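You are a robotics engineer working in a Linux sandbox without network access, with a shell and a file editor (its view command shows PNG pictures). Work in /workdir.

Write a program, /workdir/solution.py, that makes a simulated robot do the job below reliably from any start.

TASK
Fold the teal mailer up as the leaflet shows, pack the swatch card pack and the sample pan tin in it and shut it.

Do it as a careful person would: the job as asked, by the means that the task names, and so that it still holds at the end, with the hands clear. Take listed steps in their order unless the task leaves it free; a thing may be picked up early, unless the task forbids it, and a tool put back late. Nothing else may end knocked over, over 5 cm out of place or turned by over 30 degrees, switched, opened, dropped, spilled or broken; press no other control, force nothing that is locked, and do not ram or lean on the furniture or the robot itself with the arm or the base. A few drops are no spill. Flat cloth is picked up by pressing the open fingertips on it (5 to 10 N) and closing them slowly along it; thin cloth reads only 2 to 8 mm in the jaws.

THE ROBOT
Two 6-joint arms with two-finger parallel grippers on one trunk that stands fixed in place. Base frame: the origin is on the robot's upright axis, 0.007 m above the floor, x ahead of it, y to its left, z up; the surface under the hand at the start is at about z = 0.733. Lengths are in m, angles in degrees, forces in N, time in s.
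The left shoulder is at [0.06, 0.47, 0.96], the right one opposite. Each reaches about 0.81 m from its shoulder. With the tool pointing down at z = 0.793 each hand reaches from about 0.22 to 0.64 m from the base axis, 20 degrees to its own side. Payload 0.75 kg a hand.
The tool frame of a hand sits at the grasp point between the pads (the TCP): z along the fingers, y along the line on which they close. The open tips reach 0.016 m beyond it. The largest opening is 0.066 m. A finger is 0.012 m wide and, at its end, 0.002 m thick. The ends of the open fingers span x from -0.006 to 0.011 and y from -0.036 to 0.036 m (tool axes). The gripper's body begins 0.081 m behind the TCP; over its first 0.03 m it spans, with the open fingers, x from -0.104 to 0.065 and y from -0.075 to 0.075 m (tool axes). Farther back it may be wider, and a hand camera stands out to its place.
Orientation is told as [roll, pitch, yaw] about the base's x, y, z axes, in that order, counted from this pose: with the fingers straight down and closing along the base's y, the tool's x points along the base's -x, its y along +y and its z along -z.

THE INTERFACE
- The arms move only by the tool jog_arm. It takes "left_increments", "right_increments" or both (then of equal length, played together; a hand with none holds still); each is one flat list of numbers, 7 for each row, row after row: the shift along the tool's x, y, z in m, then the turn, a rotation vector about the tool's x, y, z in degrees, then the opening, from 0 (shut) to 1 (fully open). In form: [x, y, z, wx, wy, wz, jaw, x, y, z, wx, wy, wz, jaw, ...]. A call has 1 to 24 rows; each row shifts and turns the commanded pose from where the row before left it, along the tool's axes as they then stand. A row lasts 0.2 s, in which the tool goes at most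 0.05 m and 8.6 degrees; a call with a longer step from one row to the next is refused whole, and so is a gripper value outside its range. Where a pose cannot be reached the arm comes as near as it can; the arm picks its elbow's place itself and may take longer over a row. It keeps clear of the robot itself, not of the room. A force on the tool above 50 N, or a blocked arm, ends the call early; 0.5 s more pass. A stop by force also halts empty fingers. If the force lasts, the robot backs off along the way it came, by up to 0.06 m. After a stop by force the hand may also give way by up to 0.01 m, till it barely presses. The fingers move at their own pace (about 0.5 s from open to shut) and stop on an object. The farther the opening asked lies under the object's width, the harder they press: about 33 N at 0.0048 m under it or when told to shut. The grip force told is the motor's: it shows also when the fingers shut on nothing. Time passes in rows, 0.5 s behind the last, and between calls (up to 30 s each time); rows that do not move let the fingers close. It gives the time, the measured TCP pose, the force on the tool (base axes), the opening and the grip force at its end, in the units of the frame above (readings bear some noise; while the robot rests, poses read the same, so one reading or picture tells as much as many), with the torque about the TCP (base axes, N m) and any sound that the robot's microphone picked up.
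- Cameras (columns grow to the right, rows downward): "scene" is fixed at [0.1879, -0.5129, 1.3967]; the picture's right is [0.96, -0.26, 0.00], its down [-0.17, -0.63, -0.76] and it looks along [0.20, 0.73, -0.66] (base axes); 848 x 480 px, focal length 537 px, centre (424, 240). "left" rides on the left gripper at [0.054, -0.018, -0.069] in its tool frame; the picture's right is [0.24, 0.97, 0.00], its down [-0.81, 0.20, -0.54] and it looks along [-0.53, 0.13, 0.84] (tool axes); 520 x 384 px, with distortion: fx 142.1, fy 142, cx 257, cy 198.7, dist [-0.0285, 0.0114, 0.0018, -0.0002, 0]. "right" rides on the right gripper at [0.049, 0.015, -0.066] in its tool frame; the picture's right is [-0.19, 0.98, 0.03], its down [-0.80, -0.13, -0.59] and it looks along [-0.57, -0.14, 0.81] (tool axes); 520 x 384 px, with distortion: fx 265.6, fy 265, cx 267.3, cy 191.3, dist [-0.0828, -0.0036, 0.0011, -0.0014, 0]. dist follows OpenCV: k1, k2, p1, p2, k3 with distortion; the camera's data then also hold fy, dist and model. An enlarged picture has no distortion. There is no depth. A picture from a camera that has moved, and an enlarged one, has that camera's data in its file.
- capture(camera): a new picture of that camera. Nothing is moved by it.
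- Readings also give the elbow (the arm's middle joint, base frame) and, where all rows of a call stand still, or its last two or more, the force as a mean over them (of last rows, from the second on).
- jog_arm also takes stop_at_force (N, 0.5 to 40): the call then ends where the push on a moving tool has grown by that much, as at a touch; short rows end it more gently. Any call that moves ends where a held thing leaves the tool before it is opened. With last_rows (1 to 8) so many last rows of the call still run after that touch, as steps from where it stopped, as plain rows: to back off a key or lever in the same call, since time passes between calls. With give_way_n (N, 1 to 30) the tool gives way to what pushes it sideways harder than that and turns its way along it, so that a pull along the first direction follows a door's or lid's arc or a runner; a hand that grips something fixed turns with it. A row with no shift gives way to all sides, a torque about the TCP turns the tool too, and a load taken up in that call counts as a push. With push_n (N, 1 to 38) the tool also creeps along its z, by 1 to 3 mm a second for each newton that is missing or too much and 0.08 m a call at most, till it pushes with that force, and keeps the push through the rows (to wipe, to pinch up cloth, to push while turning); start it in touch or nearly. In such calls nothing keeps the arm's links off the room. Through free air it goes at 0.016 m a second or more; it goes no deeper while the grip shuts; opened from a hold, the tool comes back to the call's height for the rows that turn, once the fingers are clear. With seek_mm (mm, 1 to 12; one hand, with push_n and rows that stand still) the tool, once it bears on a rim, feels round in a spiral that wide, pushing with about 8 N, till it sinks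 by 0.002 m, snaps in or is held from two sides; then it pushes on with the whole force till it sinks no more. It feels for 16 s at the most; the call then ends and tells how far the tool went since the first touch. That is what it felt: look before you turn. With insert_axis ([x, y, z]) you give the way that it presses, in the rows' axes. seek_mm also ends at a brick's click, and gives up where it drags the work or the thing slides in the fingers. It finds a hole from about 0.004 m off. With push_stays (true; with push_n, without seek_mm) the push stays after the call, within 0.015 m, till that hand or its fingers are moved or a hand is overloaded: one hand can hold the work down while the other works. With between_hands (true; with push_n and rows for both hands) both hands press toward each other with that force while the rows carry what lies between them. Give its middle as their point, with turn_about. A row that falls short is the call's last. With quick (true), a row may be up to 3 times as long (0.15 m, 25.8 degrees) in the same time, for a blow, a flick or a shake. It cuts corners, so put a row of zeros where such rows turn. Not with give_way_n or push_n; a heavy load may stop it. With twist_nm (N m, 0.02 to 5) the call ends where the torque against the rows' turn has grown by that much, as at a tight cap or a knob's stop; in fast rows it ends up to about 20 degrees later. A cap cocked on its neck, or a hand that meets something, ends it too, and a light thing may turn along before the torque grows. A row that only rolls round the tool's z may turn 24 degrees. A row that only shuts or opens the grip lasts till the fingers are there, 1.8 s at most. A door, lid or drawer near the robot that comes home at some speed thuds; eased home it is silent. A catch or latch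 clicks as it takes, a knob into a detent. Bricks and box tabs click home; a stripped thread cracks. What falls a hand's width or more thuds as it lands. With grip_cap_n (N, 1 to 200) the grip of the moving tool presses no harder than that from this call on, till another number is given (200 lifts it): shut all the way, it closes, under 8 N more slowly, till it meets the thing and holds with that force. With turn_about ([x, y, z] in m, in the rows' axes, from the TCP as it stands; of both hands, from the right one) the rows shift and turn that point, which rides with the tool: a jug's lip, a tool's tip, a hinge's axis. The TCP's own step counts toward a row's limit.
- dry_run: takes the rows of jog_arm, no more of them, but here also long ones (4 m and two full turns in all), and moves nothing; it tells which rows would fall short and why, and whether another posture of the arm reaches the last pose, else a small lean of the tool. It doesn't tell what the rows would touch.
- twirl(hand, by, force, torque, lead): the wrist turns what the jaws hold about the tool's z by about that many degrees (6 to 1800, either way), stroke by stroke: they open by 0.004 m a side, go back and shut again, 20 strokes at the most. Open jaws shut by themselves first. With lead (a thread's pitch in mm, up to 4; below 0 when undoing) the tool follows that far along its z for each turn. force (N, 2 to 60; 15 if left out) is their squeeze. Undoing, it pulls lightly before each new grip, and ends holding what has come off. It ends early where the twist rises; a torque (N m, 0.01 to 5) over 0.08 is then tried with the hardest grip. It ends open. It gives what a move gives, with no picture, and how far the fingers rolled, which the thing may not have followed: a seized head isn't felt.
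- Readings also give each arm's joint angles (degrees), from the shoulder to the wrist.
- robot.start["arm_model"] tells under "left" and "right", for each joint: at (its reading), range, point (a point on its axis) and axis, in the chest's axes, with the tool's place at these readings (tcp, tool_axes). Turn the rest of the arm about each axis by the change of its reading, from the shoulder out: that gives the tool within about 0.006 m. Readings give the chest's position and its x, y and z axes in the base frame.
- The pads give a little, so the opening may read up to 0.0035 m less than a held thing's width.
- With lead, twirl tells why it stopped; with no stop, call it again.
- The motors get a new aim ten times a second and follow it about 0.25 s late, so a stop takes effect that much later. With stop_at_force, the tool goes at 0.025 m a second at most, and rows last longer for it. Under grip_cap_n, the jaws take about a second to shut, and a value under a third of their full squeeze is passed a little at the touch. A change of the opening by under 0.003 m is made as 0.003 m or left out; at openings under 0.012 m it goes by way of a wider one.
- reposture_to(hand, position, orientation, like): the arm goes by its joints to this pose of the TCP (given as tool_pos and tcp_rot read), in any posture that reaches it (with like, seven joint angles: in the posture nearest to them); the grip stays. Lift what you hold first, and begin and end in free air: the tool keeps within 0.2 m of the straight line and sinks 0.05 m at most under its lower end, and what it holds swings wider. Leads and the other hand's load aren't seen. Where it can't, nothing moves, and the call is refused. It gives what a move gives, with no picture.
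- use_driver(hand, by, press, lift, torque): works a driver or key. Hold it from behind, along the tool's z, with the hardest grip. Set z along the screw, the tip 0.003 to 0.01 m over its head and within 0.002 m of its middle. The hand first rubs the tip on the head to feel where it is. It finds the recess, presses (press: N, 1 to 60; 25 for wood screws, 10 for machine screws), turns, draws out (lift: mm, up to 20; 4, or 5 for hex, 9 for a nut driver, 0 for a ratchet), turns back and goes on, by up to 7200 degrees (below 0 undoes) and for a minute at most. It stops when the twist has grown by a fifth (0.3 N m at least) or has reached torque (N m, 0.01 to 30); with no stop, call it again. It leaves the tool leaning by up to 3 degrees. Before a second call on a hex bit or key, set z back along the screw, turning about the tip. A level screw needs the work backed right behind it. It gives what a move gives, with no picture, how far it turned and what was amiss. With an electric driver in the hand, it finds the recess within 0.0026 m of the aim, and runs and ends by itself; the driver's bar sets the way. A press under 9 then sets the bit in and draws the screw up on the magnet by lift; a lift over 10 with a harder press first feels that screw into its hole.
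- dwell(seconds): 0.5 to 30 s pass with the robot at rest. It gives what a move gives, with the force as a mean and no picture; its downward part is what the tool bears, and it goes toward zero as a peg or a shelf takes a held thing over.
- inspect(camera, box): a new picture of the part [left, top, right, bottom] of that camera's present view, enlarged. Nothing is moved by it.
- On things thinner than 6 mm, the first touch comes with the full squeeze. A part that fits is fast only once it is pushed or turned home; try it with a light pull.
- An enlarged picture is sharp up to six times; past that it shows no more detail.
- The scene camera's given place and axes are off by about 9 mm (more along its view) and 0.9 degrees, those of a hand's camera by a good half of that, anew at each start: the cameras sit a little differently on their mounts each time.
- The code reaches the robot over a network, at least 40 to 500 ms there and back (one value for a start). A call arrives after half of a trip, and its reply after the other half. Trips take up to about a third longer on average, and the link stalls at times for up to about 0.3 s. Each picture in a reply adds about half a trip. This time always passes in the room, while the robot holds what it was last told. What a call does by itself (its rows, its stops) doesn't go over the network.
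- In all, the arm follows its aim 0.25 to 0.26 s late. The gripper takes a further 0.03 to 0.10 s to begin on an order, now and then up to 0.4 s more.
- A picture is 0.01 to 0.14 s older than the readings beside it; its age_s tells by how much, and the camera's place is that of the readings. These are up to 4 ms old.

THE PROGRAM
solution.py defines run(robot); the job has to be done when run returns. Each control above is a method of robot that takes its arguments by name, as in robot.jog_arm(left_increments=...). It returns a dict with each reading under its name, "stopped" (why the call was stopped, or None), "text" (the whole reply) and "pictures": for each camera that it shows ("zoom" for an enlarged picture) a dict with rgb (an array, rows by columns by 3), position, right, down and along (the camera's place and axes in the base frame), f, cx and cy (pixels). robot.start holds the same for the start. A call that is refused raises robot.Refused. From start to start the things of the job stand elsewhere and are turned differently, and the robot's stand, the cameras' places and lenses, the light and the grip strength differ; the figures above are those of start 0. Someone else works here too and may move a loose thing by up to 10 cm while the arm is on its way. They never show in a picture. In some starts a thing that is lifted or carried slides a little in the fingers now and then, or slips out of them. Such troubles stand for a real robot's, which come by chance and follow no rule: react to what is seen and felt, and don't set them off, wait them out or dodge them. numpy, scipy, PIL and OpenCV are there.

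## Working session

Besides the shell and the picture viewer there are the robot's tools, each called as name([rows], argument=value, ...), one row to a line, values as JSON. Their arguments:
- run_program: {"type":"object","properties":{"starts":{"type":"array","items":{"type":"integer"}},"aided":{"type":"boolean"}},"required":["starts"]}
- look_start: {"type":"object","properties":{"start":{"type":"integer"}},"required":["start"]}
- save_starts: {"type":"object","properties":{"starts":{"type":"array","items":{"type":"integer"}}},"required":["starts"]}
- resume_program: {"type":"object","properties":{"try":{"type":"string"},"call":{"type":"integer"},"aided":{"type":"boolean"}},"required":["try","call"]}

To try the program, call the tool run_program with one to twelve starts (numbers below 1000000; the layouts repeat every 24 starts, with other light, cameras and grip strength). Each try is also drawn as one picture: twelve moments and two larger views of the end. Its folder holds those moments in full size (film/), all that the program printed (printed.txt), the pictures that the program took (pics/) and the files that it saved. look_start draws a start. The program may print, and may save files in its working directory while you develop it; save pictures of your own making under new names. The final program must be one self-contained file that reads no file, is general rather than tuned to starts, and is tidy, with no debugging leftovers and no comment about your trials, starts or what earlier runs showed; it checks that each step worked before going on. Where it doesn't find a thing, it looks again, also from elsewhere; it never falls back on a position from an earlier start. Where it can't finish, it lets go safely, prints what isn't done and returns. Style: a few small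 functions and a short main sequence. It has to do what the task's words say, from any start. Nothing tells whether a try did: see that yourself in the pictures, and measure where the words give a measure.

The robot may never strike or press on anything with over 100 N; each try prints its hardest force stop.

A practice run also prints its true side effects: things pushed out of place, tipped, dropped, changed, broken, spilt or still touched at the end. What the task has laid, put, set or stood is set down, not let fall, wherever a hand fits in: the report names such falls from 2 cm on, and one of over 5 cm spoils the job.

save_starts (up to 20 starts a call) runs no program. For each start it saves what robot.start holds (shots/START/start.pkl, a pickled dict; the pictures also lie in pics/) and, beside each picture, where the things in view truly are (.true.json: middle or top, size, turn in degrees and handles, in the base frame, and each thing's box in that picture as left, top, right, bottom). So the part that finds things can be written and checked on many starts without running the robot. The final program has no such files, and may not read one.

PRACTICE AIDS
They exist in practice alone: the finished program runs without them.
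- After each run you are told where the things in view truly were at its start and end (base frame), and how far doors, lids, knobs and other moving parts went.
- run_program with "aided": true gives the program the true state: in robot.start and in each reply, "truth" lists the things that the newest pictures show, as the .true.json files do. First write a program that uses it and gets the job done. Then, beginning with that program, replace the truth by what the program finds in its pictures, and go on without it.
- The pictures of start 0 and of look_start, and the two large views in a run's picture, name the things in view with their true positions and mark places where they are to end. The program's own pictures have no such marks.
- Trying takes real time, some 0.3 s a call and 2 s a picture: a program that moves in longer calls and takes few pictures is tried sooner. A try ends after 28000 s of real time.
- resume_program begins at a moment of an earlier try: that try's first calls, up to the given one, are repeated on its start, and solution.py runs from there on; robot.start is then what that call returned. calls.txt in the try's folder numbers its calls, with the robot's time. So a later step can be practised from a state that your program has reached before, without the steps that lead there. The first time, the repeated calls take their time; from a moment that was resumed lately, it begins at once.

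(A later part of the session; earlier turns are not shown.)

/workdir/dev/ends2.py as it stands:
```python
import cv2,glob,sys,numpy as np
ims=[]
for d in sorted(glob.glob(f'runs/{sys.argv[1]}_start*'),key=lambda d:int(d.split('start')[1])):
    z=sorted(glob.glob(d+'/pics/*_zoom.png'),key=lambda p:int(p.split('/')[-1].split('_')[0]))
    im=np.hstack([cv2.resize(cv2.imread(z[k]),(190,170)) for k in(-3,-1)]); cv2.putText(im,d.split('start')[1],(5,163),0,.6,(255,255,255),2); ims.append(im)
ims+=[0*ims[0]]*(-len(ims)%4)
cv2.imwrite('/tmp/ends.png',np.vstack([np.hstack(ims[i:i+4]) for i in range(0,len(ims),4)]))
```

run_program(starts=[132003,132763,133489,134237,134984,135731,136476,137222,137968,138716,139461,140206])

```text
start 132003: the program ran to its end; ended at 2470 s after 769 calls; force stops 0; side effects: none; picture: runs/119_start132003/film.png
truly, at the start (base frame, m): teal mailer middle [0.466, -0.159, 0.736], turned -10.0 degrees; swatch card pack middle [0.287, -0.469, 0.744], turned -18.0 degrees; teal mailer inside top [0.467, -0.155, 0.738], turned -10.0 degrees; sample pan tin middle [0.455, 0.205, 0.743], turned -174.0 degrees; teal mailer left back ear middle [0.379, -0.064, 0.736], turned to 0.0 degrees (shut 90.0, open 0.0); teal mailer left lid wing middle [0.402, 0.014, 0.736], turned to 0.0 degrees (shut 90.0, open 0.0); teal mailer left inner wall middle [0.292, -0.129, 0.736], turned to -0.0 degrees (shut 90.0, open 0.0); teal mailer left wall top middle [0.323, -0.134, 0.736], turned to -0.0 degrees (shut 90.0, open 0.0); teal mailer left outer wall middle [0.355, -0.14, 0.736], turned to -0.0 degrees (shut 90.0, open 0.0); teal mailer lid middle [0.494, -0.002, 0.736], turned to -0.0 degrees (shut 90.0, open 0.0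); teal mailer back wall middle [0.48, -0.08, 0.736], turned to -0.0 degrees (shut 90.0, open 0.0); teal mailer left front ear middle [0.351, -0.219, 0.736], turned to -0.0 degrees (shut 90.0, open 0.0); teal mailer tuck flap middle [0.507, 0.072, 0.736], turned to -0.0 degrees (shut 90.0, open 0.0); teal mailer front wall middle [0.452, -0.238, 0.736], turned to 0.0 degrees (shut 90.0, open 0.0); teal mailer right lid wing middle [0.585, -0.018, 0.736], turned to 0.0 degrees (shut 90.0, open 0.0); teal mailer right back ear middle [0.581, -0.099, 0.736], turned to 0.0 degrees (shut 90.0, open 0.0)
truly, at the end (base frame, m): teal mailer middle [0.383, -0.007, 0.736], turned -86.0 degrees; swatch card pack middle [0.386, 0.024, 0.747], turned -176.0 degrees; teal mailer inside top [0.387, -0.007, 0.738], turned -86.0 degrees; sample pan tin middle [0.392, -0.044, 0.746], turned -177.0 degrees; teal mailer right wall top middle [0.388, -0.087, 0.794], turned to 93.6 degrees (shut 90.0, open 0.0); teal mailer left wall top middle [0.378, 0.073, 0.794], turned to 93.8 degrees (shut 90.0, open 0.0); teal mailer right front ear middle [0.359, -0.089, 0.764], turned to 89.4 degrees (shut 90.0, open 0.0); teal mailer right outer wall middle [0.389, -0.091, 0.766], turned to 89.5 degrees (shut 90.0, open 0.0); teal mailer left outer wall middle [0.378, 0.076, 0.766], turned to 89.5 degrees (shut 90.0, open 0.0); teal mailer right inner wall middle [0.388, -0.084, 0.766], turned to 85.7 degrees (shut 90.0, open 0.0); teal mailer right lid wing middle [0.389, -0.08, 0.771], turned to 88.9 degrees (shut 90.0, open 0.0); teal mailer left inner wall middle [0.378, 0.069, 0.766], turned to 85.4 degrees (shut 90.0, open 0.0)
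truly, parts that move: teal mailer left back ear turns from 90 (shut) to 0 (open) degrees: 0 at the start, -20.6 to 137.1 on the way, 89.4 at the end; teal mailer left lid wing turns from 90 (shut) to 0 (open) degrees: 0 at the start, 0 to 149.9 on the way, 89.4 at the end; teal mailer left inner wall turns from 90 (shut) to 0 (open) degrees: -0 at the start, -0.1 to 110.1 on the way, 85.4 at the end; teal mailer left wall top turns from 90 (shut) to 0 (open) degrees: -0 at the start, -0.1 to 98.1 on the way, 93.8 at the end; teal mailer left outer wall turns from 90 (shut) to 0 (open) degrees: -0 at the start, -0.1 to 90.5 on the way, 89.5 at the end; teal mailer lid turns from 90 (shut) to 0 (open) degrees: -0 at the start, -3.4 to 91.5 on the way, 91.5 at the end; teal mailer back wall turns from 90 (shut) to 0 (open) degrees: -0 at the start, -0.3 to 91.3 on the way, 91.2 at the end; teal mailer left front ear turns from 90 (shut) to 0 (open) degrees: -0 at the start, -21.5 to 148.1 on the way, 89.4 at the end

start 132763: the program ran to its end; ended at 2367 s after 758 calls; force stops 0; side effects: none; picture: runs/119_start132763/film.png
truly, at the start (base frame, m): teal mailer middle [0.337, -0.177, 0.738], turned -93.0 degrees; swatch card pack middle [0.353, -0.456, 0.745], turned -44.0 degrees; teal mailer inside top [0.341, -0.177, 0.739], turned -93.0 degrees; sample pan tin middle [0.499, 0.104, 0.746], turned -135.0 degrees; teal mailer left inner wall middle [0.345, -0.001, 0.738], turned to -0.0 degrees (shut 90.0, open 0.0); teal mailer left wall top middle [0.343, -0.032, 0.738], turned to -0.0 degrees (shut 90.0, open 0.0); teal mailer left outer wall middle [0.342, -0.065, 0.738], turned to -0.0 degrees (shut 90.0, open 0.0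); teal mailer left back ear middle [0.42, -0.078, 0.738], turned to 0.0 degrees (shut 90.0, open 0.0); teal mailer left front ear middle [0.262, -0.071, 0.738], turned to -0.0 degrees (shut 90.0, open 0.0); teal mailer left lid wing middle [0.501, -0.091, 0.738], turned to 0.0 degrees (shut 90.0, open 0.0); teal mailer right inner wall middle [0.329, -0.353, 0.738], turned to -0.0 degrees (shut 90.0, open 0.0); teal mailer back wall middle [0.418, -0.181, 0.738], turned to -0.0 degrees (shut 90.0, open 0.0); teal mailer front wall middle [0.257, -0.174, 0.738], turned to 0.0 degrees (shut 90.0, open 0.0); teal mailer right wall top middle [0.331, -0.322, 0.738], turned to -0.0 degrees (shut 90.0, open 0.0); teal mailer right back ear middle [0.412, -0.283, 0.738], turned to 0.0 degrees (shut 90.0, open 0.0); teal mailer right outer wall middle [0.332, -0.289, 0.738], turned to -0.0 degrees (shut 90.0, open 0.0)
truly, at the end (base frame, m): teal mailer middle [0.394, -0.012, 0.738], turned -89.0 degrees; teal mailer right wall top middle [0.395, -0.092, 0.795], turned to 93.3 degrees (shut 90.0, open 0.0); teal mailer right front ear middle [0.365, -0.092, 0.765], turned to 89.4 degrees (shut 90.0, open 0.0); teal mailer right outer wall middle [0.395, -0.095, 0.767], turned to 89.5 degrees (shut 90.0, open 0.0); teal mailer left wall top middle [0.392, 0.068, 0.795], turned to 94.0 degrees (shut 90.0, open 0.0); teal mailer right inner wall middle [0.395, -0.088, 0.767], turned to 86.0 degrees (shut 90.0, open 0.0); teal mailer right lid wing middle [0.396, -0.084, 0.772], turned to 88.9 degrees (shut 90.0, open 0.0); teal mailer left outer wall middle [0.392, 0.072, 0.767], turned to 89.5 degrees (shut 90.0, open 0.0); teal mailer left inner wall middle [0.392, 0.065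, 0.767], turned to 85.3 degrees (shut 90.0, open 0.0); teal mailer left lid wing middle [0.393, 0.06, 0.772], turned to 89.9 degrees (shut 90.0, open 0.0)
truly, parts that move: teal mailer left inner wall turns from 90 (shut) to 0 (open) degrees: -0 at the start, -0.1 to 110.4 on the way, 85.3 at the end; teal mailer left wall top turns from 90 (shut) to 0 (open) degrees: -0 at the start, -0.1 to 98.7 on the way, 94 at the end; teal mailer left outer wall turns from 90 (shut) to 0 (open) degrees: -0 at the start, -0.1 to 90.5 on the way, 89.5 at the end; teal mailer left back ear turns from 90 (shut) to 0 (open) degrees: 0 at the start, -21.2 to 136.2 on the way, 89.4 at the end; teal mailer left front ear turns from 90 (shut) to 0 (open) degrees: -0 at the start, -22.3 to 150 on the way, 89.4 at the end; teal mailer left lid wing turns from 90 (shut) to 0 (open) degrees: 0 at the start, 0 to 153.1 on the way, 89.9 at the end; teal mailer right inner wall turns from 90 (shut) to 0 (open) degrees: -0 at the start, -0.1 to 111 on the way, 86 at the end; teal mailer back wall turns from 90 (shut) to 0 (open) degrees: -0 at the start, -0 to 91.3 on the way, 91.2 at the end

start 133489: the program ran to its end; ended at 2629 s after 812 calls; force stops 0; side effects: none; picture: runs/119_start133489/film.png
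truly, at the start (base frame, m): teal mailer middle [0.429, -0.034, 0.733], turned 112.0 degrees; swatch card pack middle [0.364, -0.287, 0.74], turned -146.0 degrees; teal mailer inside top [0.426, -0.036, 0.735], turned 112.0 degrees; sample pan tin middle [0.34, 0.25, 0.741], turned -175.0 degrees; teal mailer left back ear middle [0.394, -0.159, 0.733], turned to 0.0 degrees (shut 90.0, open 0.0); teal mailer left lid wing middle [0.316, -0.181, 0.733], turned to 0.0 degrees (shut 90.0, open 0.0); teal mailer left wall top middle [0.484, -0.169, 0.733], turned to -0.0 degrees (shut 90.0, open 0.0); teal mailer left outer wall middle [0.471, -0.139, 0.733], turned to -0.0 degrees (shut 90.0, open 0.0); teal mailer left inner wall middle [0.495, -0.198, 0.733], turned to -0.0 degrees (shut 90.0, open 0.0); teal mailer right inner wall middle [0.363, 0.129, 0.733], turned to -0.0 degrees (shut 90.0, open 0.0); teal mailer back wall middle [0.354, -0.065, 0.733], turned to -0.0 degrees (shut 90.0, open 0.0); teal mailer right wall top middle [0.375, 0.1, 0.733], turned to -0.0 degrees (shut 90.0, open 0.0); teal mailer lid middle [0.281, -0.094, 0.733], turned to -0.0 degrees (shut 90.0, open 0.0); teal mailer right outer wall middle [0.387, 0.07, 0.733], turned to -0.0 degrees (shut 90.0, open 0.0); teal mailer right back ear middle [0.318, 0.031, 0.733], turned to 0.0 degrees (shut 90.0, open 0.0); teal mailer tuck flap middle [0.212, -0.122, 0.733], turned to -0.0 degrees (shut 90.0, open 0.0)
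truly, at the end (base frame, m): teal mailer middle [0.382, 0.001, 0.733], turned -87.0 degrees; teal mailer inside top [0.386, 0.001, 0.735], turned -87.0 degrees; teal mailer left wall top middle [0.379, 0.081, 0.791], turned to 92.6 degrees (shut 90.0, open 0.0); teal mailer right wall top middle [0.386, -0.079, 0.791], turned to 91.2 degrees (shut 90.0, open 0.0); teal mailer right front ear middle [0.356, -0.08, 0.761], turned to 89.4 degrees (shut 90.0, open 0.0); teal mailer left outer wall middle [0.378, 0.085, 0.763], turned to 89.5 degrees (shut 90.0, open 0.0); teal mailer right outer wall middle [0.386, -0.082, 0.763], turned to 89.5 degrees (shut 90.0, open 0.0); teal mailer left inner wall middle [0.379, 0.077, 0.763], turned to 86.7 degrees (shut 90.0, open 0.0); teal mailer left lid wing middle [0.38, 0.074, 0.768], turned to 88.9 degrees (shut 90.0, open 0.0); teal mailer right inner wall middle [0.385, -0.075, 0.763], turned to 88.1 degrees (shut 90.0, open 0.0); teal mailer right lid wing middle [0.386, -0.071, 0.768], turned to 89.1 degrees (shut 90.0, open 0.0)
truly, parts that move: teal mailer left back ear turns from 90 (shut) to 0 (open) degrees: 0 at the start, -18 to 137 on the way, 89.4 at the end; teal mailer left lid wing turns from 90 (shut) to 0 (open) degrees: 0 at the start, 0 to 149.3 on the way, 88.9 at the end; teal mailer left wall top turns from 90 (shut) to 0 (open) degrees: -0 at the start, -0.1 to 94.6 on the way, 92.6 at the end; teal mailer left outer wall turns from 90 (shut) to 0 (open) degrees: -0 at the start, -0 to 90.5 on the way, 89.5 at the end; teal mailer left inner wall turns from 90 (shut) to 0 (open) degrees: -0 at the start, -0.1 to 109 on the way, 86.7 at the end; teal mailer right inner wall turns from 90 (shut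) to 0 (open) degrees: -0 at the start, -0 to 109.9 on the way, 88.1 at the end; teal mailer back wall turns from 90 (shut) to 0 (open) degrees: -0 at the start, -0 to 91.3 on the way, 91.1 at the end; teal mailer right wall top turns from 90 (shut) to 0 (open) degrees: -0 at the start, -0 to 91.7 on the way, 91.2 at the end

start 134237: the program ran to its end; ended at 2303 s after 758 calls; force stops 0; side effects: none; picture: runs/119_start134237/film.png
truly, at the start (base frame, m): teal mailer middle [0.418, 0.159, 0.744], turned -21.0 degrees; swatch card pack middle [0.398, -0.148, 0.751], turned -90.0 degrees; teal mailer inside top [0.419, 0.163, 0.745], turned -21.0 degrees; sample pan tin middle [0.311, 0.341, 0.751], turned 154.0 degrees; teal mailer left lid wing middle [0.389, 0.342, 0.744], turned to 0.0 degrees (shut 90.0, open 0.0); teal mailer lid middle [0.476, 0.308, 0.744], turned to -0.0 degrees (shut 90.0, open 0.0); teal mailer tuck flap middle [0.503, 0.378, 0.744], turned to -0.0 degrees (shut 90.0, open 0.0); teal mailer left back ear middle [0.351, 0.27, 0.744], turned to 0.0 degrees (shut 90.0, open 0.0); teal mailer back wall middle [0.447, 0.234, 0.744], turned to -0.0 degrees (shut 90.0, open 0.0); teal mailer left front ear middle [0.294, 0.123, 0.744], turned to -0.0 degrees (shut 90.0, open 0.0); teal mailer right lid wing middle [0.563, 0.274, 0.744], turned to 0.0 degrees (shut 90.0, open 0.0); teal mailer left outer wall middle [0.313, 0.2, 0.744], turned to -0.0 degrees (shut 90.0, open 0.0); teal mailer front wall middle [0.389, 0.084, 0.744], turned to 0.0 degrees (shut 90.0, open 0.0); teal mailer left wall top middle [0.283, 0.212, 0.744], turned to -0.0 degrees (shut 90.0, open 0.0); teal mailer left inner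 wall middle [0.254, 0.223, 0.744], turned to -0.0 degrees (shut 90.0, open 0.0); teal mailer right back ear middle [0.542, 0.195, 0.744], turned to 0.0 degrees (shut 90.0, open 0.0)
truly, at the end (base frame, m): teal mailer middle [0.381, -0.009, 0.744], turned -87.0 degrees; swatch card pack middle [0.384, 0.025, 0.754], turned 180.0 degrees; teal mailer inside top [0.385, -0.009, 0.745], turned -87.0 degrees; sample pan tin middle [0.387, -0.043, 0.754], turned 2.0 degrees; teal mailer right wall top middle [0.385, -0.09, 0.801], turned to 93.7 degrees (shut 90.0, open 0.0); teal mailer left wall top middle [0.376, 0.071, 0.802], turned to 93.3 degrees (shut 90.0, open 0.0); teal mailer right front ear middle [0.355, -0.091, 0.772], turned to 89.4 degrees (shut 90.0, open 0.0); teal mailer right outer wall middle [0.385, -0.093, 0.773], turned to 89.5 degrees (shut 90.0, open 0.0); teal mailer right inner wall middle [0.384, -0.086, 0.773], turned to 85.6 degrees (shut 90.0, open 0.0); teal mailer right lid wing middle [0.385, -0.081, 0.778], turned to 89.6 degrees (shut 90.0, open 0.0); teal mailer left outer wall middle [0.376, 0.074, 0.773], turned to 89.5 degrees (shut 90.0, open 0.0); teal mailer left inner wall middle [0.377, 0.067, 0.773], turned to 86.0 degrees (shut 90.0, open 0.0)
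truly, parts that move: teal mailer left lid wing turns from 90 (shut) to 0 (open) degrees: 0 at the start, 0 to 150.5 on the way, 89.9 at the end; teal mailer lid turns from 90 (shut) to 0 (open) degrees: -0 at the start, -3.2 to 91.5 on the way, 91.5 at the end; teal mailer tuck flap turns from 90 (shut) to 0 (open) degrees: -0 at the start, -0 to 115.1 on the way, 88 at the end; teal mailer left back ear turns from 90 (shut) to 0 (open) degrees: 0 at the start, -20.9 to 137.8 on the way, 89.4 at the end; teal mailer back wall turns from 90 (shut) to 0 (open) degrees: -0 at the start, -0 to 91.3 on the way, 91.2 at the end; teal mailer left front ear turns from 90 (shut) to 0 (open) degrees: -0 at the start, -21.7 to 148.1 on the way, 89.4 at the end; teal mailer right lid wing turns from 90 (shut) to 0 (open) degrees: 0 at the start, 0 to 150 on the way, 89.6 at the end; teal mailer left outer wall turns from 90 (shut) to 0 (open) degrees: -0 at the start, -0 to 90.5 on the way, 89.5 at the end

start 134984: the program ran to its end; ended at 2277 s after 715 calls; force stops 0; side effects: none; picture: runs/119_start134984/film.png
truly, at the start (base frame, m): teal mailer middle [0.336, 0.084, 0.737], turned -64.0 degrees; swatch card pack middle [0.517, -0.28, 0.744], turned 97.0 degrees; teal mailer inside top [0.34, 0.086, 0.739], turned -64.0 degrees; sample pan tin middle [0.352, 0.35, 0.745], turned 108.0 degrees; teal mailer left back ear middle [0.362, 0.211, 0.737], turned to 0.0 degrees (shut 90.0, open 0.0); teal mailer left lid wing middle [0.438, 0.238, 0.737], turned to 0.0 degrees (shut 90.0, open 0.0); teal mailer right front ear middle [0.311, -0.043, 0.737], turned to -0.0 degrees (shut 90.0, open 0.0); teal mailer left outer wall middle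 [0.286, 0.185, 0.737], turned to -0.0 degrees (shut 90.0, open 0.0); teal mailer left wall top middle [0.272, 0.214, 0.737], turned to -0.0 degrees (shut 90.0, open 0.0); teal mailer back wall middle [0.408, 0.12, 0.737], turned to -0.0 degrees (shut 90.0, open 0.0); teal mailer right inner wall middle [0.414, -0.074, 0.737], turned to -0.0 degrees (shut 90.0, open 0.0); teal mailer lid middle [0.479, 0.154, 0.737], turned to -0.0 degrees (shut 90.0, open 0.0); teal mailer right wall top middle [0.4, -0.046, 0.737], turned to -0.0 degrees (shut 90.0, open 0.0); teal mailer left inner wall middle [0.258, 0.242, 0.737], turned to -0.0 degrees (shut 90.0, open 0.0); teal mailer right outer wall middle [0.386, -0.017, 0.737], turned to -0.0 degrees (shut 90.0, open 0.0); teal mailer tuck flap middle [0.546, 0.188, 0.737], turned to -0.0 degrees (shut 90.0, open 0.0)
truly, at the end (base frame, m): teal mailer middle [0.383, 0.012, 0.737], turned -86.0 degrees; sample pan tin middle [0.391, -0.023, 0.748], turned 3.0 degrees; teal mailer left wall top middle [0.377, 0.092, 0.795], turned to 91.5 degrees (shut 90.0, open 0.0); teal mailer left outer wall middle [0.377, 0.095, 0.767], turned to 89.5 degrees (shut 90.0, open 0.0); teal mailer right wall top middle [0.388, -0.068, 0.795], turned to 91.8 degrees (shut 90.0, open 0.0); teal mailer left inner wall middle [0.378, 0.088, 0.767], turned to 87.8 degrees (shut 90.0, open 0.0); teal mailer right front ear middle [0.359, -0.07, 0.765], turned to 89.4 degrees (shut 90.0, open 0.0); teal mailer right outer wall middle [0.388, -0.072, 0.767], turned to 89.5 degrees (shut 90.0, open 0.0); teal mailer right inner wall middle [0.388, -0.064, 0.767], turned to 87.5 degrees (shut 90.0, open 0.0); teal mailer right lid wing middle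 [0.389, -0.06, 0.772], turned to 88.9 degrees (shut 90.0, open 0.0)
truly, parts that move: teal mailer left back ear turns from 90 (shut) to 0 (open) degrees: 0 at the start, -14.5 to 138.3 on the way, 89.4 at the end; teal mailer left lid wing turns from 90 (shut) to 0 (open) degrees: 0 at the start, 0 to 149.5 on the way, 88.9 at the end; teal mailer right front ear turns from 90 (shut) to 0 (open) degrees: -0 at the start, -15.9 to 148.1 on the way, 89.4 at the end; teal mailer left outer wall turns from 90 (shut) to 0 (open) degrees: -0 at the start, -0 to 90.5 on the way, 89.5 at the end; teal mailer left wall top turns from 90 (shut) to 0 (open) degrees: -0 at the start, -0 to 98.8 on the way, 91.5 at the end; teal mailer back wall turns from 90 (shut) to 0 (open) degrees: -0 at the start, -0.3 to 91.3 on the way, 91.1 at the end; teal mailer right inner wall turns from 90 (shut) to 0 (open) degrees: -0 at the start, -0 to 110.2 on the way, 87.5 at the end; teal mailer lid turns from 90 (shut) to 0 (open) degrees: -0 at the start, -1.8 to 91.5 on the way, 91.5 at the end

start 135731: the program ran to its end; ended at 2349 s after 722 calls; force stops 0; side effects: none; picture: runs/119_start135731/film.png
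truly, at the start (base frame, m): teal mailer middle [0.347, 0.007, 0.736], turned -50.0 degrees; swatch card pack middle [0.304, -0.307, 0.743], turned 139.0 degrees; teal mailer inside top [0.35, 0.01, 0.738], turned -50.0 degrees; sample pan tin middle [0.467, 0.321, 0.743], turned 150.0 degrees; teal mailer right front ear middle [0.353, -0.122, 0.736], turned to -0.0 degrees (shut 90.0, open 0.0); teal mailer left back ear middle [0.341, 0.136, 0.736], turned to 0.0 degrees (shut 90.0, open 0.0); teal mailer left outer wall middle [0.274, 0.093, 0.736], turned to -0.0 degrees (shut 90.0, open 0.0); teal mailer left wall top middle [0.253, 0.118, 0.736], turned to -0.0 degrees (shut 90.0, open 0.0); teal mailer right wall top middle [0.441, -0.103, 0.736], turned to -0.0 degrees (shut 90.0, open 0.0); teal mailer right inner wall middle [0.461, -0.127, 0.736], turned to -0.0 degrees (shut 90.0, open 0.0); teal mailer left lid wing middle [0.409, 0.182, 0.736], turned to 0.0 degrees (shut 90.0, open 0.0); teal mailer right outer wall middle [0.42, -0.079, 0.736], turned to -0.0 degrees (shut 90.0, open 0.0); teal mailer left inner wall middle [0.233, 0.142, 0.736], turned to -0.0 degrees (shut 90.0, open 0.0); teal mailer back wall middle [0.409, 0.059, 0.736], turned to -0.0 degrees (shut 90.0, open 0.0); teal mailer lid middle [0.469, 0.11, 0.736], turned to -0.0 degrees (shut 90.0, open 0.0); teal mailer left front ear middle [0.22, 0.034, 0.736], turned to -0.0 degrees (shut 90.0, open 0.0)
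truly, at the end (base frame, m): teal mailer middle [0.383, -0.003, 0.736], turned -87.0 degrees; swatch card pack middle [0.383, 0.03, 0.747], turned 4.0 degrees; teal mailer inside top [0.387, -0.003, 0.738], turned -87.0 degrees; sample pan tin middle [0.388, -0.037, 0.746], turned 4.0 degrees; teal mailer left wall top middle [0.378, 0.077, 0.794], turned to 91.2 degrees (shut 90.0, open 0.0); teal mailer right wall top middle [0.388, -0.083, 0.794], turned to 93.9 degrees (shut 90.0, open 0.0); teal mailer left outer wall middle [0.378, 0.08, 0.766], turned to 89.5 degrees (shut 90.0, open 0.0); teal mailer left inner wall middle [0.379, 0.073, 0.766], turned to 88.0 degrees (shut 90.0, open 0.0); teal mailer right outer wall middle [0.388, -0.087, 0.766], turned to 89.5 degrees (shut 90.0, open 0.0); teal mailer right inner wall middle [0.388, -0.08, 0.766], turned to 85.4 degrees (shut 90.0, open 0.0); teal mailer right lid wing middle [0.388, -0.075, 0.771], turned to 89.6 degrees (shut 90.0, open 0.0)
truly, parts that move: teal mailer right front ear turns from 90 (shut) to 0 (open) degrees: -0 at the start, -19.9 to 151.9 on the way, 89.4 at the end; teal mailer left back ear turns from 90 (shut) to 0 (open) degrees: 0 at the start, -18.1 to 136.9 on the way, 89.4 at the end; teal mailer left outer wall turns from 90 (shut) to 0 (open) degrees: -0 at the start, -0 to 90.5 on the way, 89.5 at the end; teal mailer left wall top turns from 90 (shut) to 0 (open) degrees: -0 at the start, -0.1 to 98.6 on the way, 91.2 at the end; teal mailer right wall top turns from 90 (shut) to 0 (open) degrees: -0 at the start, -0 to 94.2 on the way, 93.9 at the end; teal mailer right inner wall turns from 90 (shut) to 0 (open) degrees: -0 at the start, -0.1 to 110.8 on the way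, 85.4 at the end; teal mailer left lid wing turns from 90 (shut) to 0 (open) degrees: 0 at the start, 0 to 149.5 on the way, 89.2 at the end; teal mailer right outer wall turns from 90 (shut) to 0 (open) degrees: -0 at the start, -1 to 90.9 on the way, 89.5 at the end

start 136476: the program ran to its end; ended at 2422 s after 794 calls; force stops 0; side effects: none; picture: runs/119_start136476/film.png
truly, at the start (base frame, m): teal mailer middle [0.404, -0.061, 0.743], turned -32.0 degrees; swatch card pack middle [0.39, -0.317, 0.749], turned 164.0 degrees; teal mailer inside top [0.406, -0.057, 0.744], turned -32.0 degrees; sample pan tin middle [0.368, 0.288, 0.75], turned -149.0 degrees; teal mailer left back ear middle [0.359, 0.06, 0.743], turned to 0.0 degrees (shut 90.0, open 0.0); teal mailer left lid wing middle [0.41, 0.124, 0.743], turned to 0.0 degrees (shut 90.0, open 0.0); teal mailer left outer wall middle [0.309, -0.001, 0.743], turned to -0.0 degrees (shut 90.0, open 0.0); teal mailer left wall top middle [0.281, 0.016, 0.743], turned to -0.0 degrees (shut 90.0, open 0.0); teal mailer left inner wall middle [0.255, 0.033, 0.743], turned to -0.0 degrees (shut 90.0, open 0.0); teal mailer back wall middle [0.447, 0.007, 0.743], turned to -0.0 degrees (shut 90.0, open 0.0); teal mailer lid middle [0.489, 0.074, 0.743], turned to -0.0 degrees (shut 90.0, open 0.0); teal mailer left front ear middle [0.275, -0.074, 0.743], turned to -0.0 degrees (shut 90.0, open 0.0); teal mailer front wall middle [0.361, -0.129, 0.743], turned to 0.0 degrees (shut 90.0, open 0.0); teal mailer right front ear middle [0.449, -0.182, 0.743], turned to -0.0 degrees (shut 90.0, open 0.0); teal mailer tuck flap middle [0.529, 0.138, 0.743], turned to -0.0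 degrees (shut 90.0, open 0.0); teal mailer right lid wing middle [0.568, 0.025, 0.743], turned to 0.0 degrees (shut 90.0, open 0.0)
truly, at the end (base frame, m): teal mailer middle [0.385, 0.008, 0.743], turned -85.0 degrees; swatch card pack middle [0.389, 0.04, 0.752], turned 4.0 degrees; teal mailer inside top [0.389, 0.008, 0.744], turned -85.0 degrees; sample pan tin middle [0.392, -0.029, 0.753], turned 6.0 degrees; teal mailer left wall top middle [0.378, 0.088, 0.801], turned to 91.8 degrees (shut 90.0, open 0.0); teal mailer left outer wall middle [0.378, 0.091, 0.772], turned to 89.5 degrees (shut 90.0, open 0.0); teal mailer right wall top middle [0.393, -0.072, 0.801], turned to 93.6 degrees (shut 90.0, open 0.0); teal mailer left inner wall middle [0.379, 0.084, 0.772], turned to 87.5 degrees (shut 90.0, open 0.0); teal mailer left lid wing middle [0.38, 0.08, 0.777], turned to 89.2 degrees (shut 90.0, open 0.0); teal mailer right front ear middle [0.363, -0.075, 0.771], turned to 89.4 degrees (shut 90.0, open 0.0); teal mailer right outer wall middle [0.393, -0.075, 0.772], turned to 89.5 degrees (shut 90.0, open 0.0); teal mailer right inner wall middle [0.392, -0.068, 0.772], turned to 85.6 degrees (shut 90.0, open 0.0); teal mailer right lid wing middle [0.393, -0.064, 0.777], turned to 88.9 degrees (shut 90.0, open 0.0)
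truly, parts that move: teal mailer left back ear turns from 90 (shut) to 0 (open) degrees: 0 at the start, -20.5 to 137.4 on the way, 89.4 at the end; teal mailer left lid wing turns from 90 (shut) to 0 (open) degrees: 0 at the start, 0 to 149.5 on the way, 89.2 at the end; teal mailer left outer wall turns from 90 (shut) to 0 (open) degrees: -0 at the start, -0 to 90.5 on the way, 89.5 at the end; teal mailer left wall top turns from 90 (shut) to 0 (open) degrees: -0 at the start, -0 to 97.7 on the way, 91.8 at the end; teal mailer left inner wall turns from 90 (shut) to 0 (open) degrees: -0 at the start, -0 to 109.9 on the way, 87.5 at the end; teal mailer back wall turns from 90 (shut) to 0 (open) degrees: -0 at the start, -0 to 91.3 on the way, 91.2 at the end; teal mailer lid turns from 90 (shut) to 0 (open) degrees: -0 at the start, -3.4 to 91.5 on the way, 91.5 at the end; teal mailer left front ear turns from 90 (shut) to 0 (open) degrees: -0 at the start, -21.2 to 149.4 on the way, 89.4 at the end

start 137222: the program ran to its end; ended at 2392 s after 740 calls; force stops 0; side effects: none; picture: runs/119_start137222/film.png
truly, at the start (base frame, m): teal mailer middle [0.343, 0.018, 0.745], turned -103.0 degrees; swatch card pack middle [0.311, -0.278, 0.752], turned 29.0 degrees; teal mailer inside top [0.347, 0.017, 0.747], turned -103.0 degrees; sample pan tin middle [0.331, 0.344, 0.753], turned -103.0 degrees; teal mailer left inner wall middle [0.382, 0.19, 0.745], turned to -0.0 degrees (shut 90.0, open 0.0); teal mailer left wall top middle [0.375, 0.159, 0.745], turned to -0.0 degrees (shut 90.0, open 0.0); teal mailer left outer wall middle [0.368, 0.128, 0.745], turned to -0.0 degrees (shut 90.0, open 0.0); teal mailer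 left front ear middle [0.289, 0.136, 0.745], turned to -0.0 degrees (shut 90.0, open 0.0); teal mailer right wall top middle [0.31, -0.123, 0.745], turned to -0.0 degrees (shut 90.0, open 0.0); teal mailer right inner wall middle [0.303, -0.154, 0.745], turned to -0.0 degrees (shut 90.0, open 0.0); teal mailer right outer wall middle [0.317, -0.092, 0.745], turned to -0.0 degrees (shut 90.0, open 0.0); teal mailer left back ear middle [0.443, 0.1, 0.745], turned to 0.0 degrees (shut 90.0, open 0.0); teal mailer right back ear middle [0.397, -0.099, 0.745], turned to 0.0 degrees (shut 90.0, open 0.0); teal mailer right front ear middle [0.243, -0.064, 0.745], turned to -0.0 degrees (shut 90.0, open 0.0); teal mailer front wall middle [0.265, 0.036, 0.745], turned to 0.0 degrees (shut 90.0, open 0.0); teal mailer right lid wing middle [0.477, -0.109, 0.745], turned to 0.0 degrees (shut 90.0, open 0.0)
truly, at the end (base frame, m): teal mailer middle [0.389, -0.011, 0.745], turned -87.0 degrees; swatch card pack middle [0.388, 0.023, 0.755], turned -177.0 degrees; teal mailer inside top [0.393, -0.01, 0.747], turned -87.0 degrees; sample pan tin middle [0.395, -0.048, 0.756], turned -176.0 degrees; teal mailer right wall top middle [0.393, -0.091, 0.803], turned to 93.7 degrees (shut 90.0, open 0.0); teal mailer right outer wall middle [0.393, -0.094, 0.774], turned to 89.5 degrees (shut 90.0, open 0.0); teal mailer left wall top middle [0.384, 0.069, 0.803], turned to 91.7 degrees (shut 90.0, open 0.0); teal mailer right inner wall middle [0.393, -0.087, 0.774], turned to 85.6 degrees (shut 90.0, open 0.0); teal mailer right lid wing middle [0.394, -0.083, 0.78], turned to 89.3 degrees (shut 90.0, open 0.0); teal mailer left outer wall middle [0.384, 0.073, 0.774], turned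 to 89.5 degrees (shut 90.0, open 0.0); teal mailer left inner wall middle [0.385, 0.066, 0.775], turned to 87.5 degrees (shut 90.0, open 0.0); teal mailer left lid wing middle [0.386, 0.061, 0.78], turned to 89.6 degrees (shut 90.0, open 0.0)
truly, parts that move: teal mailer left inner wall turns from 90 (shut) to 0 (open) degrees: -0 at the start, -0.1 to 110.6 on the way, 87.5 at the end; teal mailer left wall top turns from 90 (shut) to 0 (open) degrees: -0 at the start, -0 to 91.9 on the way, 91.7 at the end; teal mailer left outer wall turns from 90 (shut) to 0 (open) degrees: -0 at the start, -0 to 90.5 on the way, 89.5 at the end; teal mailer left front ear turns from 90 (shut) to 0 (open) degrees: -0 at the start, -21.3 to 148.1 on the way, 89.4 at the end; teal mailer right wall top turns from 90 (shut) to 0 (open) degrees: -0 at the start, -0 to 94.3 on the way, 93.7 at the end; teal mailer right inner wall turns from 90 (shut) to 0 (open) degrees: -0 at the start, -0 to 109.8 on the way, 85.6 at the end; teal mailer right outer wall turns from 90 (shut) to 0 (open) degrees: -0 at the start, -1.1 to 90.7 on the way, 89.5 at the end; teal mailer left back ear turns from 90 (shut) to 0 (open) degrees: 0 at the start, -20.1 to 138.4 on the way, 89.4 at the end

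start 137968: the program ran to its end; ended at 2278 s after 693 calls; force stops 0; side effects: none; picture: runs/119_start137968/film.png
truly, at the start (base frame, m): teal mailer middle [0.315, 0.061, 0.736], turned -80.0 degrees; swatch card pack middle [0.42, -0.205, 0.742], turned 81.0 degrees; teal mailer inside top [0.319, 0.062, 0.737], turned -80.0 degrees; sample pan tin middle [0.36, 0.409, 0.744], turned 168.0 degrees; teal mailer right wall top middle [0.339, -0.081, 0.736], turned to -0.0 degrees (shut 90.0, open 0.0); teal mailer right inner wall middle [0.345, -0.112, 0.736], turned to -0.0 degrees (shut 90.0, open 0.0); teal mailer right outer wall middle [0.334, -0.05, 0.736], turned to -0.0 degrees (shut 90.0, open 0.0); teal mailer right back ear middle [0.41, -0.026, 0.736], turned to 0.0 degrees (shut 90.0, open 0.0); teal mailer right front ear middle [0.254, -0.053, 0.736], turned to -0.0 degrees (shut 90.0, open 0.0); teal mailer right lid wing middle [0.488, -0.003, 0.736], turned to 0.0 degrees (shut 90.0, open 0.0); teal mailer back wall middle [0.394, 0.075, 0.736], turned to -0.0 degrees (shut 90.0, open 0.0); teal mailer front wall middle [0.236, 0.048, 0.736], turned to 0.0 degrees (shut 90.0, open 0.0); teal mailer left lid wing middle [0.457, 0.18, 0.736], turned to 0.0 degrees (shut 90.0, open 0.0); teal mailer left back ear middle [0.375, 0.176, 0.736], turned to 0.0 degrees (shut 90.0, open 0.0); teal mailer lid middle [0.472, 0.088, 0.736], turned to -0.0 degrees (shut 90.0, open 0.0); teal mailer left inner wall middle [0.285, 0.235, 0.736], turned to -0.0 degrees (shut 90.0, open 0.0)
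truly, at the end (base frame, m): teal mailer middle [0.383, 0.014, 0.736], turned -86.0 degrees; teal mailer inside top [0.387, 0.014, 0.737], turned -86.0 degrees; teal mailer left wall top middle [0.378, 0.094, 0.794], turned to 91.7 degrees (shut 90.0, open 0.0); teal mailer left outer wall middle [0.377, 0.097, 0.765], turned to 89.5 degrees (shut 90.0, open 0.0); teal mailer right wall top middle [0.388, -0.066, 0.793], turned to 93.7 degrees (shut 90.0, open 0.0); teal mailer left inner wall middle [0.378, 0.09, 0.765], turned to 87.6 degrees (shut 90.0, open 0.0); teal mailer left lid wing middle [0.379, 0.086, 0.77], turned to 89.1 degrees (shut 90.0, open 0.0); teal mailer right front ear middle [0.359, -0.068, 0.764], turned to 89.4 degrees (shut 90.0, open 0.0); teal mailer right outer wall middle [0.388, -0.07, 0.765], turned to 89.5 degrees (shut 90.0, open 0.0); teal mailer right inner wall middle [0.388, -0.063, 0.765], turned to 85.5 degrees (shut 90.0, open 0.0); teal mailer right lid wing middle [0.389, -0.058, 0.77], turned to 88.9 degrees (shut 90.0, open 0.0)
truly, parts that move: teal mailer right wall top turns from 90 (shut) to 0 (open) degrees: -0 at the start, -0 to 94 on the way, 93.7 at the end; teal mailer right inner wall turns from 90 (shut) to 0 (open) degrees: -0 at the start, -0 to 110.6 on the way, 85.5 at the end; teal mailer right outer wall turns from 90 (shut) to 0 (open) degrees: -0 at the start, -0.3 to 90.8 on the way, 89.5 at the end; teal mailer right back ear turns from 90 (shut) to 0 (open) degrees: 0 at the start, -15.3 to 146.8 on the way, 89.4 at the end; teal mailer right front ear turns from 90 (shut) to 0 (open) degrees: -0 at the start, -12.7 to 149.9 on the way, 89.4 at the end; teal mailer right lid wing turns from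 90 (shut) to 0 (open) degrees: 0 at the start, 0 to 149.3 on the way, 88.9 at the end; teal mailer back wall turns from 90 (shut) to 0 (open) degrees: -0 at the start, -0.3 to 91.3 on the way, 91.1 at the end; teal mailer front wall turns from 90 (shut) to 0 (open) degrees: 0 at the start, 0 to 140.9 on the way, 89.3 at the end

start 138716: the program ran to its end; ended at 2694 s after 845 calls; force stops 0; side effects: none; picture: runs/119_start138716/film.png
truly, at the start (base frame, m): teal mailer middle [0.377, 0.059, 0.745], turned -113.0 degrees; swatch card pack middle [0.409, -0.2, 0.752], turned -25.0 degrees; teal mailer inside top [0.381, 0.058, 0.746], turned -113.0 degrees; sample pan tin middle [0.305, 0.296, 0.752], turned -144.0 degrees; teal mailer left front ear middle [0.344, 0.185, 0.745], turned to -0.0 degrees (shut 90.0, open 0.0); teal mailer left outer wall middle [0.421, 0.163, 0.745], turned to -0.0 degrees (shut 90.0, open 0.0); teal mailer left wall top middle [0.433, 0.193, 0.745], turned to -0.0 degrees (shut 90.0, open 0.0); teal mailer left inner wall middle [0.446, 0.222, 0.745], turned to -0.0 degrees (shut 90.0, open 0.0); teal mailer front wall middle [0.303, 0.091, 0.745], turned to 0.0 degrees (shut 90.0, open 0.0); teal mailer left back ear middle [0.49, 0.123, 0.745], turned to 0.0 degrees (shut 90.0, open 0.0); teal mailer right inner wall middle [0.308, -0.103, 0.745], turned to -0.0 degrees (shut 90.0, open 0.0); teal mailer right wall top middle [0.32, -0.074, 0.745], turned to -0.0 degrees (shut 90.0, open 0.0); teal mailer right outer wall middle [0.333, -0.044, 0.745], turned to -0.0 degrees (shut 90.0, open 0.0); teal mailer right front ear middle [0.264, -0.004, 0.745], turned to -0.0 degrees (shut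 90.0, open 0.0); teal mailer back wall middle [0.451, 0.028, 0.745], turned to -0.0 degrees (shut 90.0, open 0.0); teal mailer right back ear middle [0.41, -0.066, 0.745], turned to 0.0 degrees (shut 90.0, open 0.0)
truly, at the end (base frame, m): teal mailer middle [0.374, 0.008, 0.745], turned -88.0 degrees; swatch card pack middle [0.383, 0.042, 0.755], turned 1.0 degrees; teal mailer inside top [0.378, 0.008, 0.746], turned -88.0 degrees; sample pan tin middle [0.386, -0.029, 0.755], turned 1.0 degrees; teal mailer left wall top middle [0.372, 0.088, 0.803], turned to 92.0 degrees (shut 90.0, open 0.0); teal mailer right wall top middle [0.377, -0.072, 0.803], turned to 89.3 degrees (shut 90.0, open 0.0); teal mailer left outer wall middle [0.372, 0.091, 0.774], turned to 89.5 degrees (shut 90.0, open 0.0); teal mailer left inner wall middle [0.372, 0.084, 0.774], turned to 87.2 degrees (shut 90.0, open 0.0); teal mailer right outer wall middle [0.377, -0.076, 0.774], turned to 89.5 degrees (shut 90.0, open 0.0); teal mailer right inner wall middle [0.376, -0.068, 0.775], turned to 90.0 degrees (shut 90.0, open 0.0); teal mailer right lid wing middle [0.377, -0.064, 0.779], turned to 89.1 degrees (shut 90.0, open 0.0)
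truly, parts that move: teal mailer left front ear turns from 90 (shut) to 0 (open) degrees: -0 at the start, -19.1 to 149.1 on the way, 89.4 at the end; teal mailer left outer wall turns from 90 (shut) to 0 (open) degrees: -0 at the start, -0.1 to 90.5 on the way, 89.5 at the end; teal mailer left wall top turns from 90 (shut) to 0 (open) degrees: -0 at the start, -0.2 to 96 on the way, 92 at the end; teal mailer left inner wall turns from 90 (shut) to 0 (open) degrees: -0 at the start, -0.1 to 110.1 on the way, 87.2 at the end; teal mailer front wall turns from 90 (shut) to 0 (open) degrees: 0 at the start, 0 to 143.4 on the way, 89.3 at the end; teal mailer left back ear turns from 90 (shut) to 0 (open) degrees: 0 at the start, -17.1 to 137.5 on the way, 89.4 at the end; teal mailer right inner wall turns from 90 (shut) to 0 (open) degrees: -0 at the start, -0 to 110.8 on the way, 90 at the end; teal mailer right wall top turns from 90 (shut) to 0 (open) degrees: -0 at the start, -0 to 89.6 on the way, 89.3 at the end

start 139461: the program ran to its end; ended at 3627 s after 1135 calls; force stops 0; side effects: none; picture: runs/119_start139461/film.png
truly, at the start (base frame, m): teal mailer middle [0.357, -0.025, 0.736], turned -93.0 degrees; swatch card pack middle [0.292, -0.304, 0.743], turned -6.0 degrees; teal mailer inside top [0.361, -0.025, 0.738], turned -93.0 degrees; sample pan tin middle [0.502, 0.189, 0.744], turned -78.0 degrees; teal mailer left wall top middle [0.366, 0.12, 0.736], turned to -0.0 degrees (shut 90.0, open 0.0); teal mailer left inner wall middle [0.368, 0.151, 0.736], turned to -0.0 degrees (shut 90.0, open 0.0); teal mailer left outer wall middle [0.364, 0.088, 0.736], turned to -0.0 degrees (shut 90.0, open 0.0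); teal mailer left back ear middle [0.442, 0.073, 0.736], turned to 0.0 degrees (shut 90.0, open 0.0); teal mailer right inner wall middle [0.347, -0.201, 0.736], turned to -0.0 degrees (shut 90.0, open 0.0); teal mailer right wall top middle [0.349, -0.169, 0.736], turned to -0.0 degrees (shut 90.0, open 0.0); teal mailer right back ear middle [0.43, -0.131, 0.736], turned to 0.0 degrees (shut 90.0, open 0.0); teal mailer right outer wall middle [0.351, -0.137, 0.736], turned to 0.0 degrees (shut 90.0, open 0.0); teal mailer left front ear middle [0.284, 0.082, 0.736], turned to 0.0 degrees (shut 90.0, open 0.0); teal mailer left lid wing middle [0.522, 0.059, 0.736], turned to 0.0 degrees (shut 90.0, open 0.0); teal mailer back wall middle [0.438, -0.029, 0.736], turned to 0.0 degrees (shut 90.0, open 0.0); teal mailer right lid wing middle [0.511, -0.127, 0.736], turned to 0.0 degrees (shut 90.0, open 0.0)
truly, at the end (base frame, m): teal mailer middle [0.388, 0.012, 0.736], turned -89.0 degrees; swatch card pack middle [0.396, 0.042, 0.746], turned 180.0 degrees; teal mailer inside top [0.392, 0.012, 0.738], turned -89.0 degrees; sample pan tin middle [0.397, -0.023, 0.747], turned 0.0 degrees; teal mailer left wall top middle [0.386, 0.092, 0.794], turned to 90.4 degrees (shut 90.0, open 0.0); teal mailer left outer wall middle [0.385, 0.095, 0.766], turned to 89.5 degrees (shut 90.0, open 0.0); teal mailer right wall top middle [0.39, -0.069, 0.794], turned to 90.6 degrees (shut 90.0, open 0.0); teal mailer left inner wall middle [0.386, 0.088, 0.766], turned to 88.9 degrees (shut 90.0, open 0.0); teal mailer right front ear middle [0.36, -0.069, 0.764], turned to 89.4 degrees (shut 90.0, open 0.0); teal mailer right outer wall middle [0.39, -0.072, 0.766],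 turned to 89.5 degrees (shut 90.0, open 0.0); teal mailer right inner wall middle [0.389, -0.065, 0.766], turned to 88.6 degrees (shut 90.0, open 0.0); teal mailer right lid wing middle [0.39, -0.061, 0.771], turned to 88.9 degrees (shut 90.0, open 0.0)
truly, parts that move: teal mailer left wall top turns from 90 (shut) to 0 (open) degrees: -0 at the start, -0.2 to 98 on the way, 90.4 at the end; teal mailer left inner wall turns from 90 (shut) to 0 (open) degrees: -0 at the start, -0.1 to 110.6 on the way, 88.9 at the end; teal mailer left outer wall turns from 90 (shut) to 0 (open) degrees: -0 at the start, -0.1 to 90.5 on the way, 89.5 at the end; teal mailer left back ear turns from 90 (shut) to 0 (open) degrees: 0 at the start, -14.5 to 138.6 on the way, 89.4 at the end; teal mailer right inner wall turns from 90 (shut) to 0 (open) degrees: -0 at the start, -0 to 110.6 on the way, 88.6 at the end; teal mailer right wall top turns from 90 (shut) to 0 (open) degrees: -0 at the start, -0 to 97.8 on the way, 90.6 at the end; teal mailer right back ear turns from 90 (shut) to 0 (open) degrees: 0 at the start, -12 to 144.9 on the way, 89.4 at the end; teal mailer right outer wall turns from 90 (shut) to 0 (open) degrees: 0 at the start, -0.2 to 90.7 on the way, 89.5 at the end

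start 140206: the program ran to its end; ended at 2426 s after 811 calls; force stops 0; side effects: none; picture: runs/119_start140206/film.png
truly, at the start (base frame, m): teal mailer middle [0.37, -0.116, 0.744], turned -130.0 degrees; swatch card pack middle [0.356, -0.379, 0.752], turned -155.0 degrees; teal mailer inside top [0.373, -0.119, 0.745], turned -130.0 degrees; sample pan tin middle [0.35, 0.231, 0.752], turned 51.0 degrees; teal mailer left front ear middle [0.375, 0.013, 0.744], turned to -0.0 degrees (shut 90.0, open 0.0); teal mailer right lid wing middle [0.431, -0.291, 0.744], turned to 0.0 degrees (shut 90.0, open 0.0); teal mailer front wall middle [0.308, -0.065, 0.744], turned to 0.0 degrees (shut 90.0, open 0.0); teal mailer left outer wall middle [0.442, -0.031, 0.744], turned to -0.0 degrees (shut 90.0, open 0.0); teal mailer left wall top middle [0.463, -0.006, 0.744], turned to -0.0 degrees (shut 90.0, open 0.0); teal mailer left inner wall middle [0.484, 0.018, 0.744], turned to -0.0 degrees (shut 90.0, open 0.0); teal mailer tuck flap middle [0.549, -0.268, 0.744], turned to -0.0 degrees (shut 90.0, open 0.0); teal mailer right back ear middle [0.364, -0.246, 0.744], turned to 0.0 degrees (shut 90.0, open 0.0); teal mailer lid middle [0.491, -0.22, 0.744], turned to -0.0 degrees (shut 90.0, open 0.0); teal mailer back wall middle [0.431, -0.169, 0.744], turned to -0.0 degrees (shut 90.0, open 0.0); teal mailer left back ear middle [0.496, -0.089, 0.744], turned to 0.0 degrees (shut 90.0, open 0.0); teal mailer right front ear middle [0.243, -0.144, 0.744], turned to -0.0 degrees (shut 90.0, open 0.0)
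truly, at the end (base frame, m): teal mailer middle [0.369, 0.006, 0.744], turned -86.0 degrees; sample pan tin middle [0.38, -0.028, 0.755], turned 4.0 degrees; teal mailer left wall top middle [0.364, 0.086, 0.802], turned to 93.7 degrees (shut 90.0, open 0.0); teal mailer left outer wall middle [0.364, 0.089, 0.773], turned to 89.5 degrees (shut 90.0, open 0.0); teal mailer right wall top middle [0.374, -0.074, 0.802], turned to 93.6 degrees (shut 90.0, open 0.0); teal mailer left inner wall middle [0.364, 0.082, 0.773], turned to 85.6 degrees (shut 90.0, open 0.0); teal mailer right front ear middle [0.345, -0.076, 0.772], turned to 89.4 degrees (shut 90.0, open 0.0); teal mailer right outer wall middle [0.374, -0.078, 0.773], turned to 89.5 degrees (shut 90.0, open 0.0); teal mailer right inner wall middle [0.374, -0.071, 0.773], turned to 85.7 degrees (shut 90.0, open 0.0); teal mailer right lid wing middle [0.375, -0.067, 0.779], turned to 88.9 degrees (shut 90.0, open 0.0)
truly, parts that move: teal mailer left front ear turns from 90 (shut) to 0 (open) degrees: -0 at the start, -22.8 to 147.9 on the way, 89.4 at the end; teal mailer right lid wing turns from 90 (shut) to 0 (open) degrees: 0 at the start, 0 to 151.1 on the way, 88.9 at the end; teal mailer front wall turns from 90 (shut) to 0 (open) degrees: 0 at the start, 0 to 145.3 on the way, 89.4 at the end; teal mailer left outer wall turns from 90 (shut) to 0 (open) degrees: -0 at the start, -0.1 to 90.6 on the way, 89.5 at the end; teal mailer left wall top turns from 90 (shut) to 0 (open) degrees: -0 at the start, -0 to 98.6 on the way, 93.7 at the end; teal mailer left inner wall turns from 90 (shut) to 0 (open) degrees: -0 at the start, -0.1 to 109.9 on the way, 85.6 at the end; teal mailer tuck flap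 turns from 90 (shut) to 0 (open) degrees: -0 at the start, -0 to 111.9 on the way, 88 at the end; teal mailer right back ear turns from 90 (shut) to 0 (open) degrees: 0 at the start, -23.3 to 145.2 on the way, 89.4 at the end
```

```bash
cd /workdir && cmp solution.py final_119.py && echo "solution is the tested build"; for d in runs/119_start*; do echo "$d printed: $(head -c 200 $d/printed.txt 2>/dev/null) | captures $(grep -c capture $d/calls.txt)"; done; python dev/ends2.py 119; grep capture runs/119_start139461/calls.txt | cut -c1-50 | tr '\n' ';'; echo; cat dev/at.py | head -20
```

```text
solution is the tested build
runs/119_start132003 printed:  | captures 92
runs/119_start132763 printed:  | captures 88
runs/119_start133489 printed:  | captures 100
runs/119_start134237 printed:  | captures 96
runs/119_start134984 printed:  | captures 90
runs/119_start135731 printed:  | captures 94
runs/119_start136476 printed:  | captures 102
runs/119_start137222 printed:  | captures 84
runs/119_start137968 printed:  | captures 82
runs/119_start138716 printed:  | captures 114
runs/119_start139461 printed:  | captures 104
runs/119_start140206 printed:  | captures 106
3 10.1 s capture;5 15.0 s capture;8 21.8 s capture;11 31.2 s capture;13 36.6 s capture;15 41.9 s capture;20 55.8 s capture;22 60.5 s capture;24 66.5 s capture;27 75.4 s capture;29 80.7 s capture;31 85.8 s capture;33 92.5 s capture;36 96.3 s capture;38 99.3 s capture;39 99.6 s capture;41 102.1 s capture;42 102.4 s capture;44 104.8 s capture;45 105.2 s capture;51 124.3 s capture;66 171.1 s capture;68 174.0 s capture;69 174.3 s capture;71 176.8 s capture;72 177.1 s capture;74 179.5 s capture;75 179.9 s capture;80 200.1 s capture;88 212.7 s capture;89 213.1 s capture;91 216.3 s capture;92 216.7 s capture;94 218.3 s capture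;95 218.6 s capture;97 220.4 s capture;98 220.7 s capture;104 236.3 s capture;106 239.2 s capture;107 239.6 s capture;109 242.1 s capture;110 242.4 s capture;112 244.8 s capture;113 245.1 s capture;162 404.9 s capture;164 407.8 s capture;165 408.1 s capture;167 410.6 s capture;168 410.9 s capture;170 413.4 s capture;171 413.7 s capture;176 435.0 s capture;191 458.9 s capture;192 459.3 s capture;194 460.8 s capture;195 461.2 s capture;197 463.1 s capture;198 463.5 s capture;200 465.1 s capture;201 465.5 s capture;207 480.8 s capture;209 483.7 s capture;210 484.0 s capture;212 486.4 s capture;213 486.8 s capture;215 489.2 s capture;216 489.5 s capture;541 1706.0 s capture;543 1708.8 s capture;544 1709.2 s capture;546 1711.6 s capture;547 1712.0 s capture;549 1714.4 s capture;550 1714.8 s capture;751 2368.7 s capture;753 2371.6 s capture;754 2372.0 s capture;756 2374.4 s capture;757 2374.7 s capture;759 2377.2 s capture;760 2377.5 s capture;937 2980.3 s capture;939 2983.2 s capture;940 2983.6 s capture;942 2986.0 s capture;943 2986.4 s capture;945 2988.8 s capture;946 2989.2 s capture;955 3013.2 s capture;975 3067.1 s capture;977 3070.0 s capture;978 3070.3 s capture;980 3072.8 s capture;981 3073.1 s capture;983 3075.5 s capture;984 3075.8 s capture;994 3108.8 s capture;1012 3154.0 s capture;1014 3156.9 s capture;1015 3157.3 s capture;1017 3159.8 s capture;1018 3160.1 s capture;1020 3162.5 s capture;1021 3162.9 s capture;
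import cv2,glob,sys,numpy as np
# at.py RUN START call call ... : the pictures taken at those calls
d=f'runs/{sys.argv[1]}_start{sys.argv[2]}'
calls=[int(l.split()[0]) for l in open(d+'/calls.txt') if l.split()[3] in('capture','inspect')]
pics=sorted(glob.glob(d+'/pics/*.png'),key=lambda p:int(p.split('/')[-1].split('_')[0]))[-len(calls):]
ims=[]
for n in map(int,sys.argv[3:]):
    im=cv2.resize(cv2.imread(pics[calls.index(n)]),(400,290)); cv2.putText(im,str(n),(5,283),0,.6,(255,255,255),2); ims.append(im)
ims+=[0*ims[0]]*(-len(ims)%4)
cv2.imwrite('/tmp/at.png',np.vstack([np.hstack(ims[i:i+4]) for i in range(0,len(ims),4)]))
```

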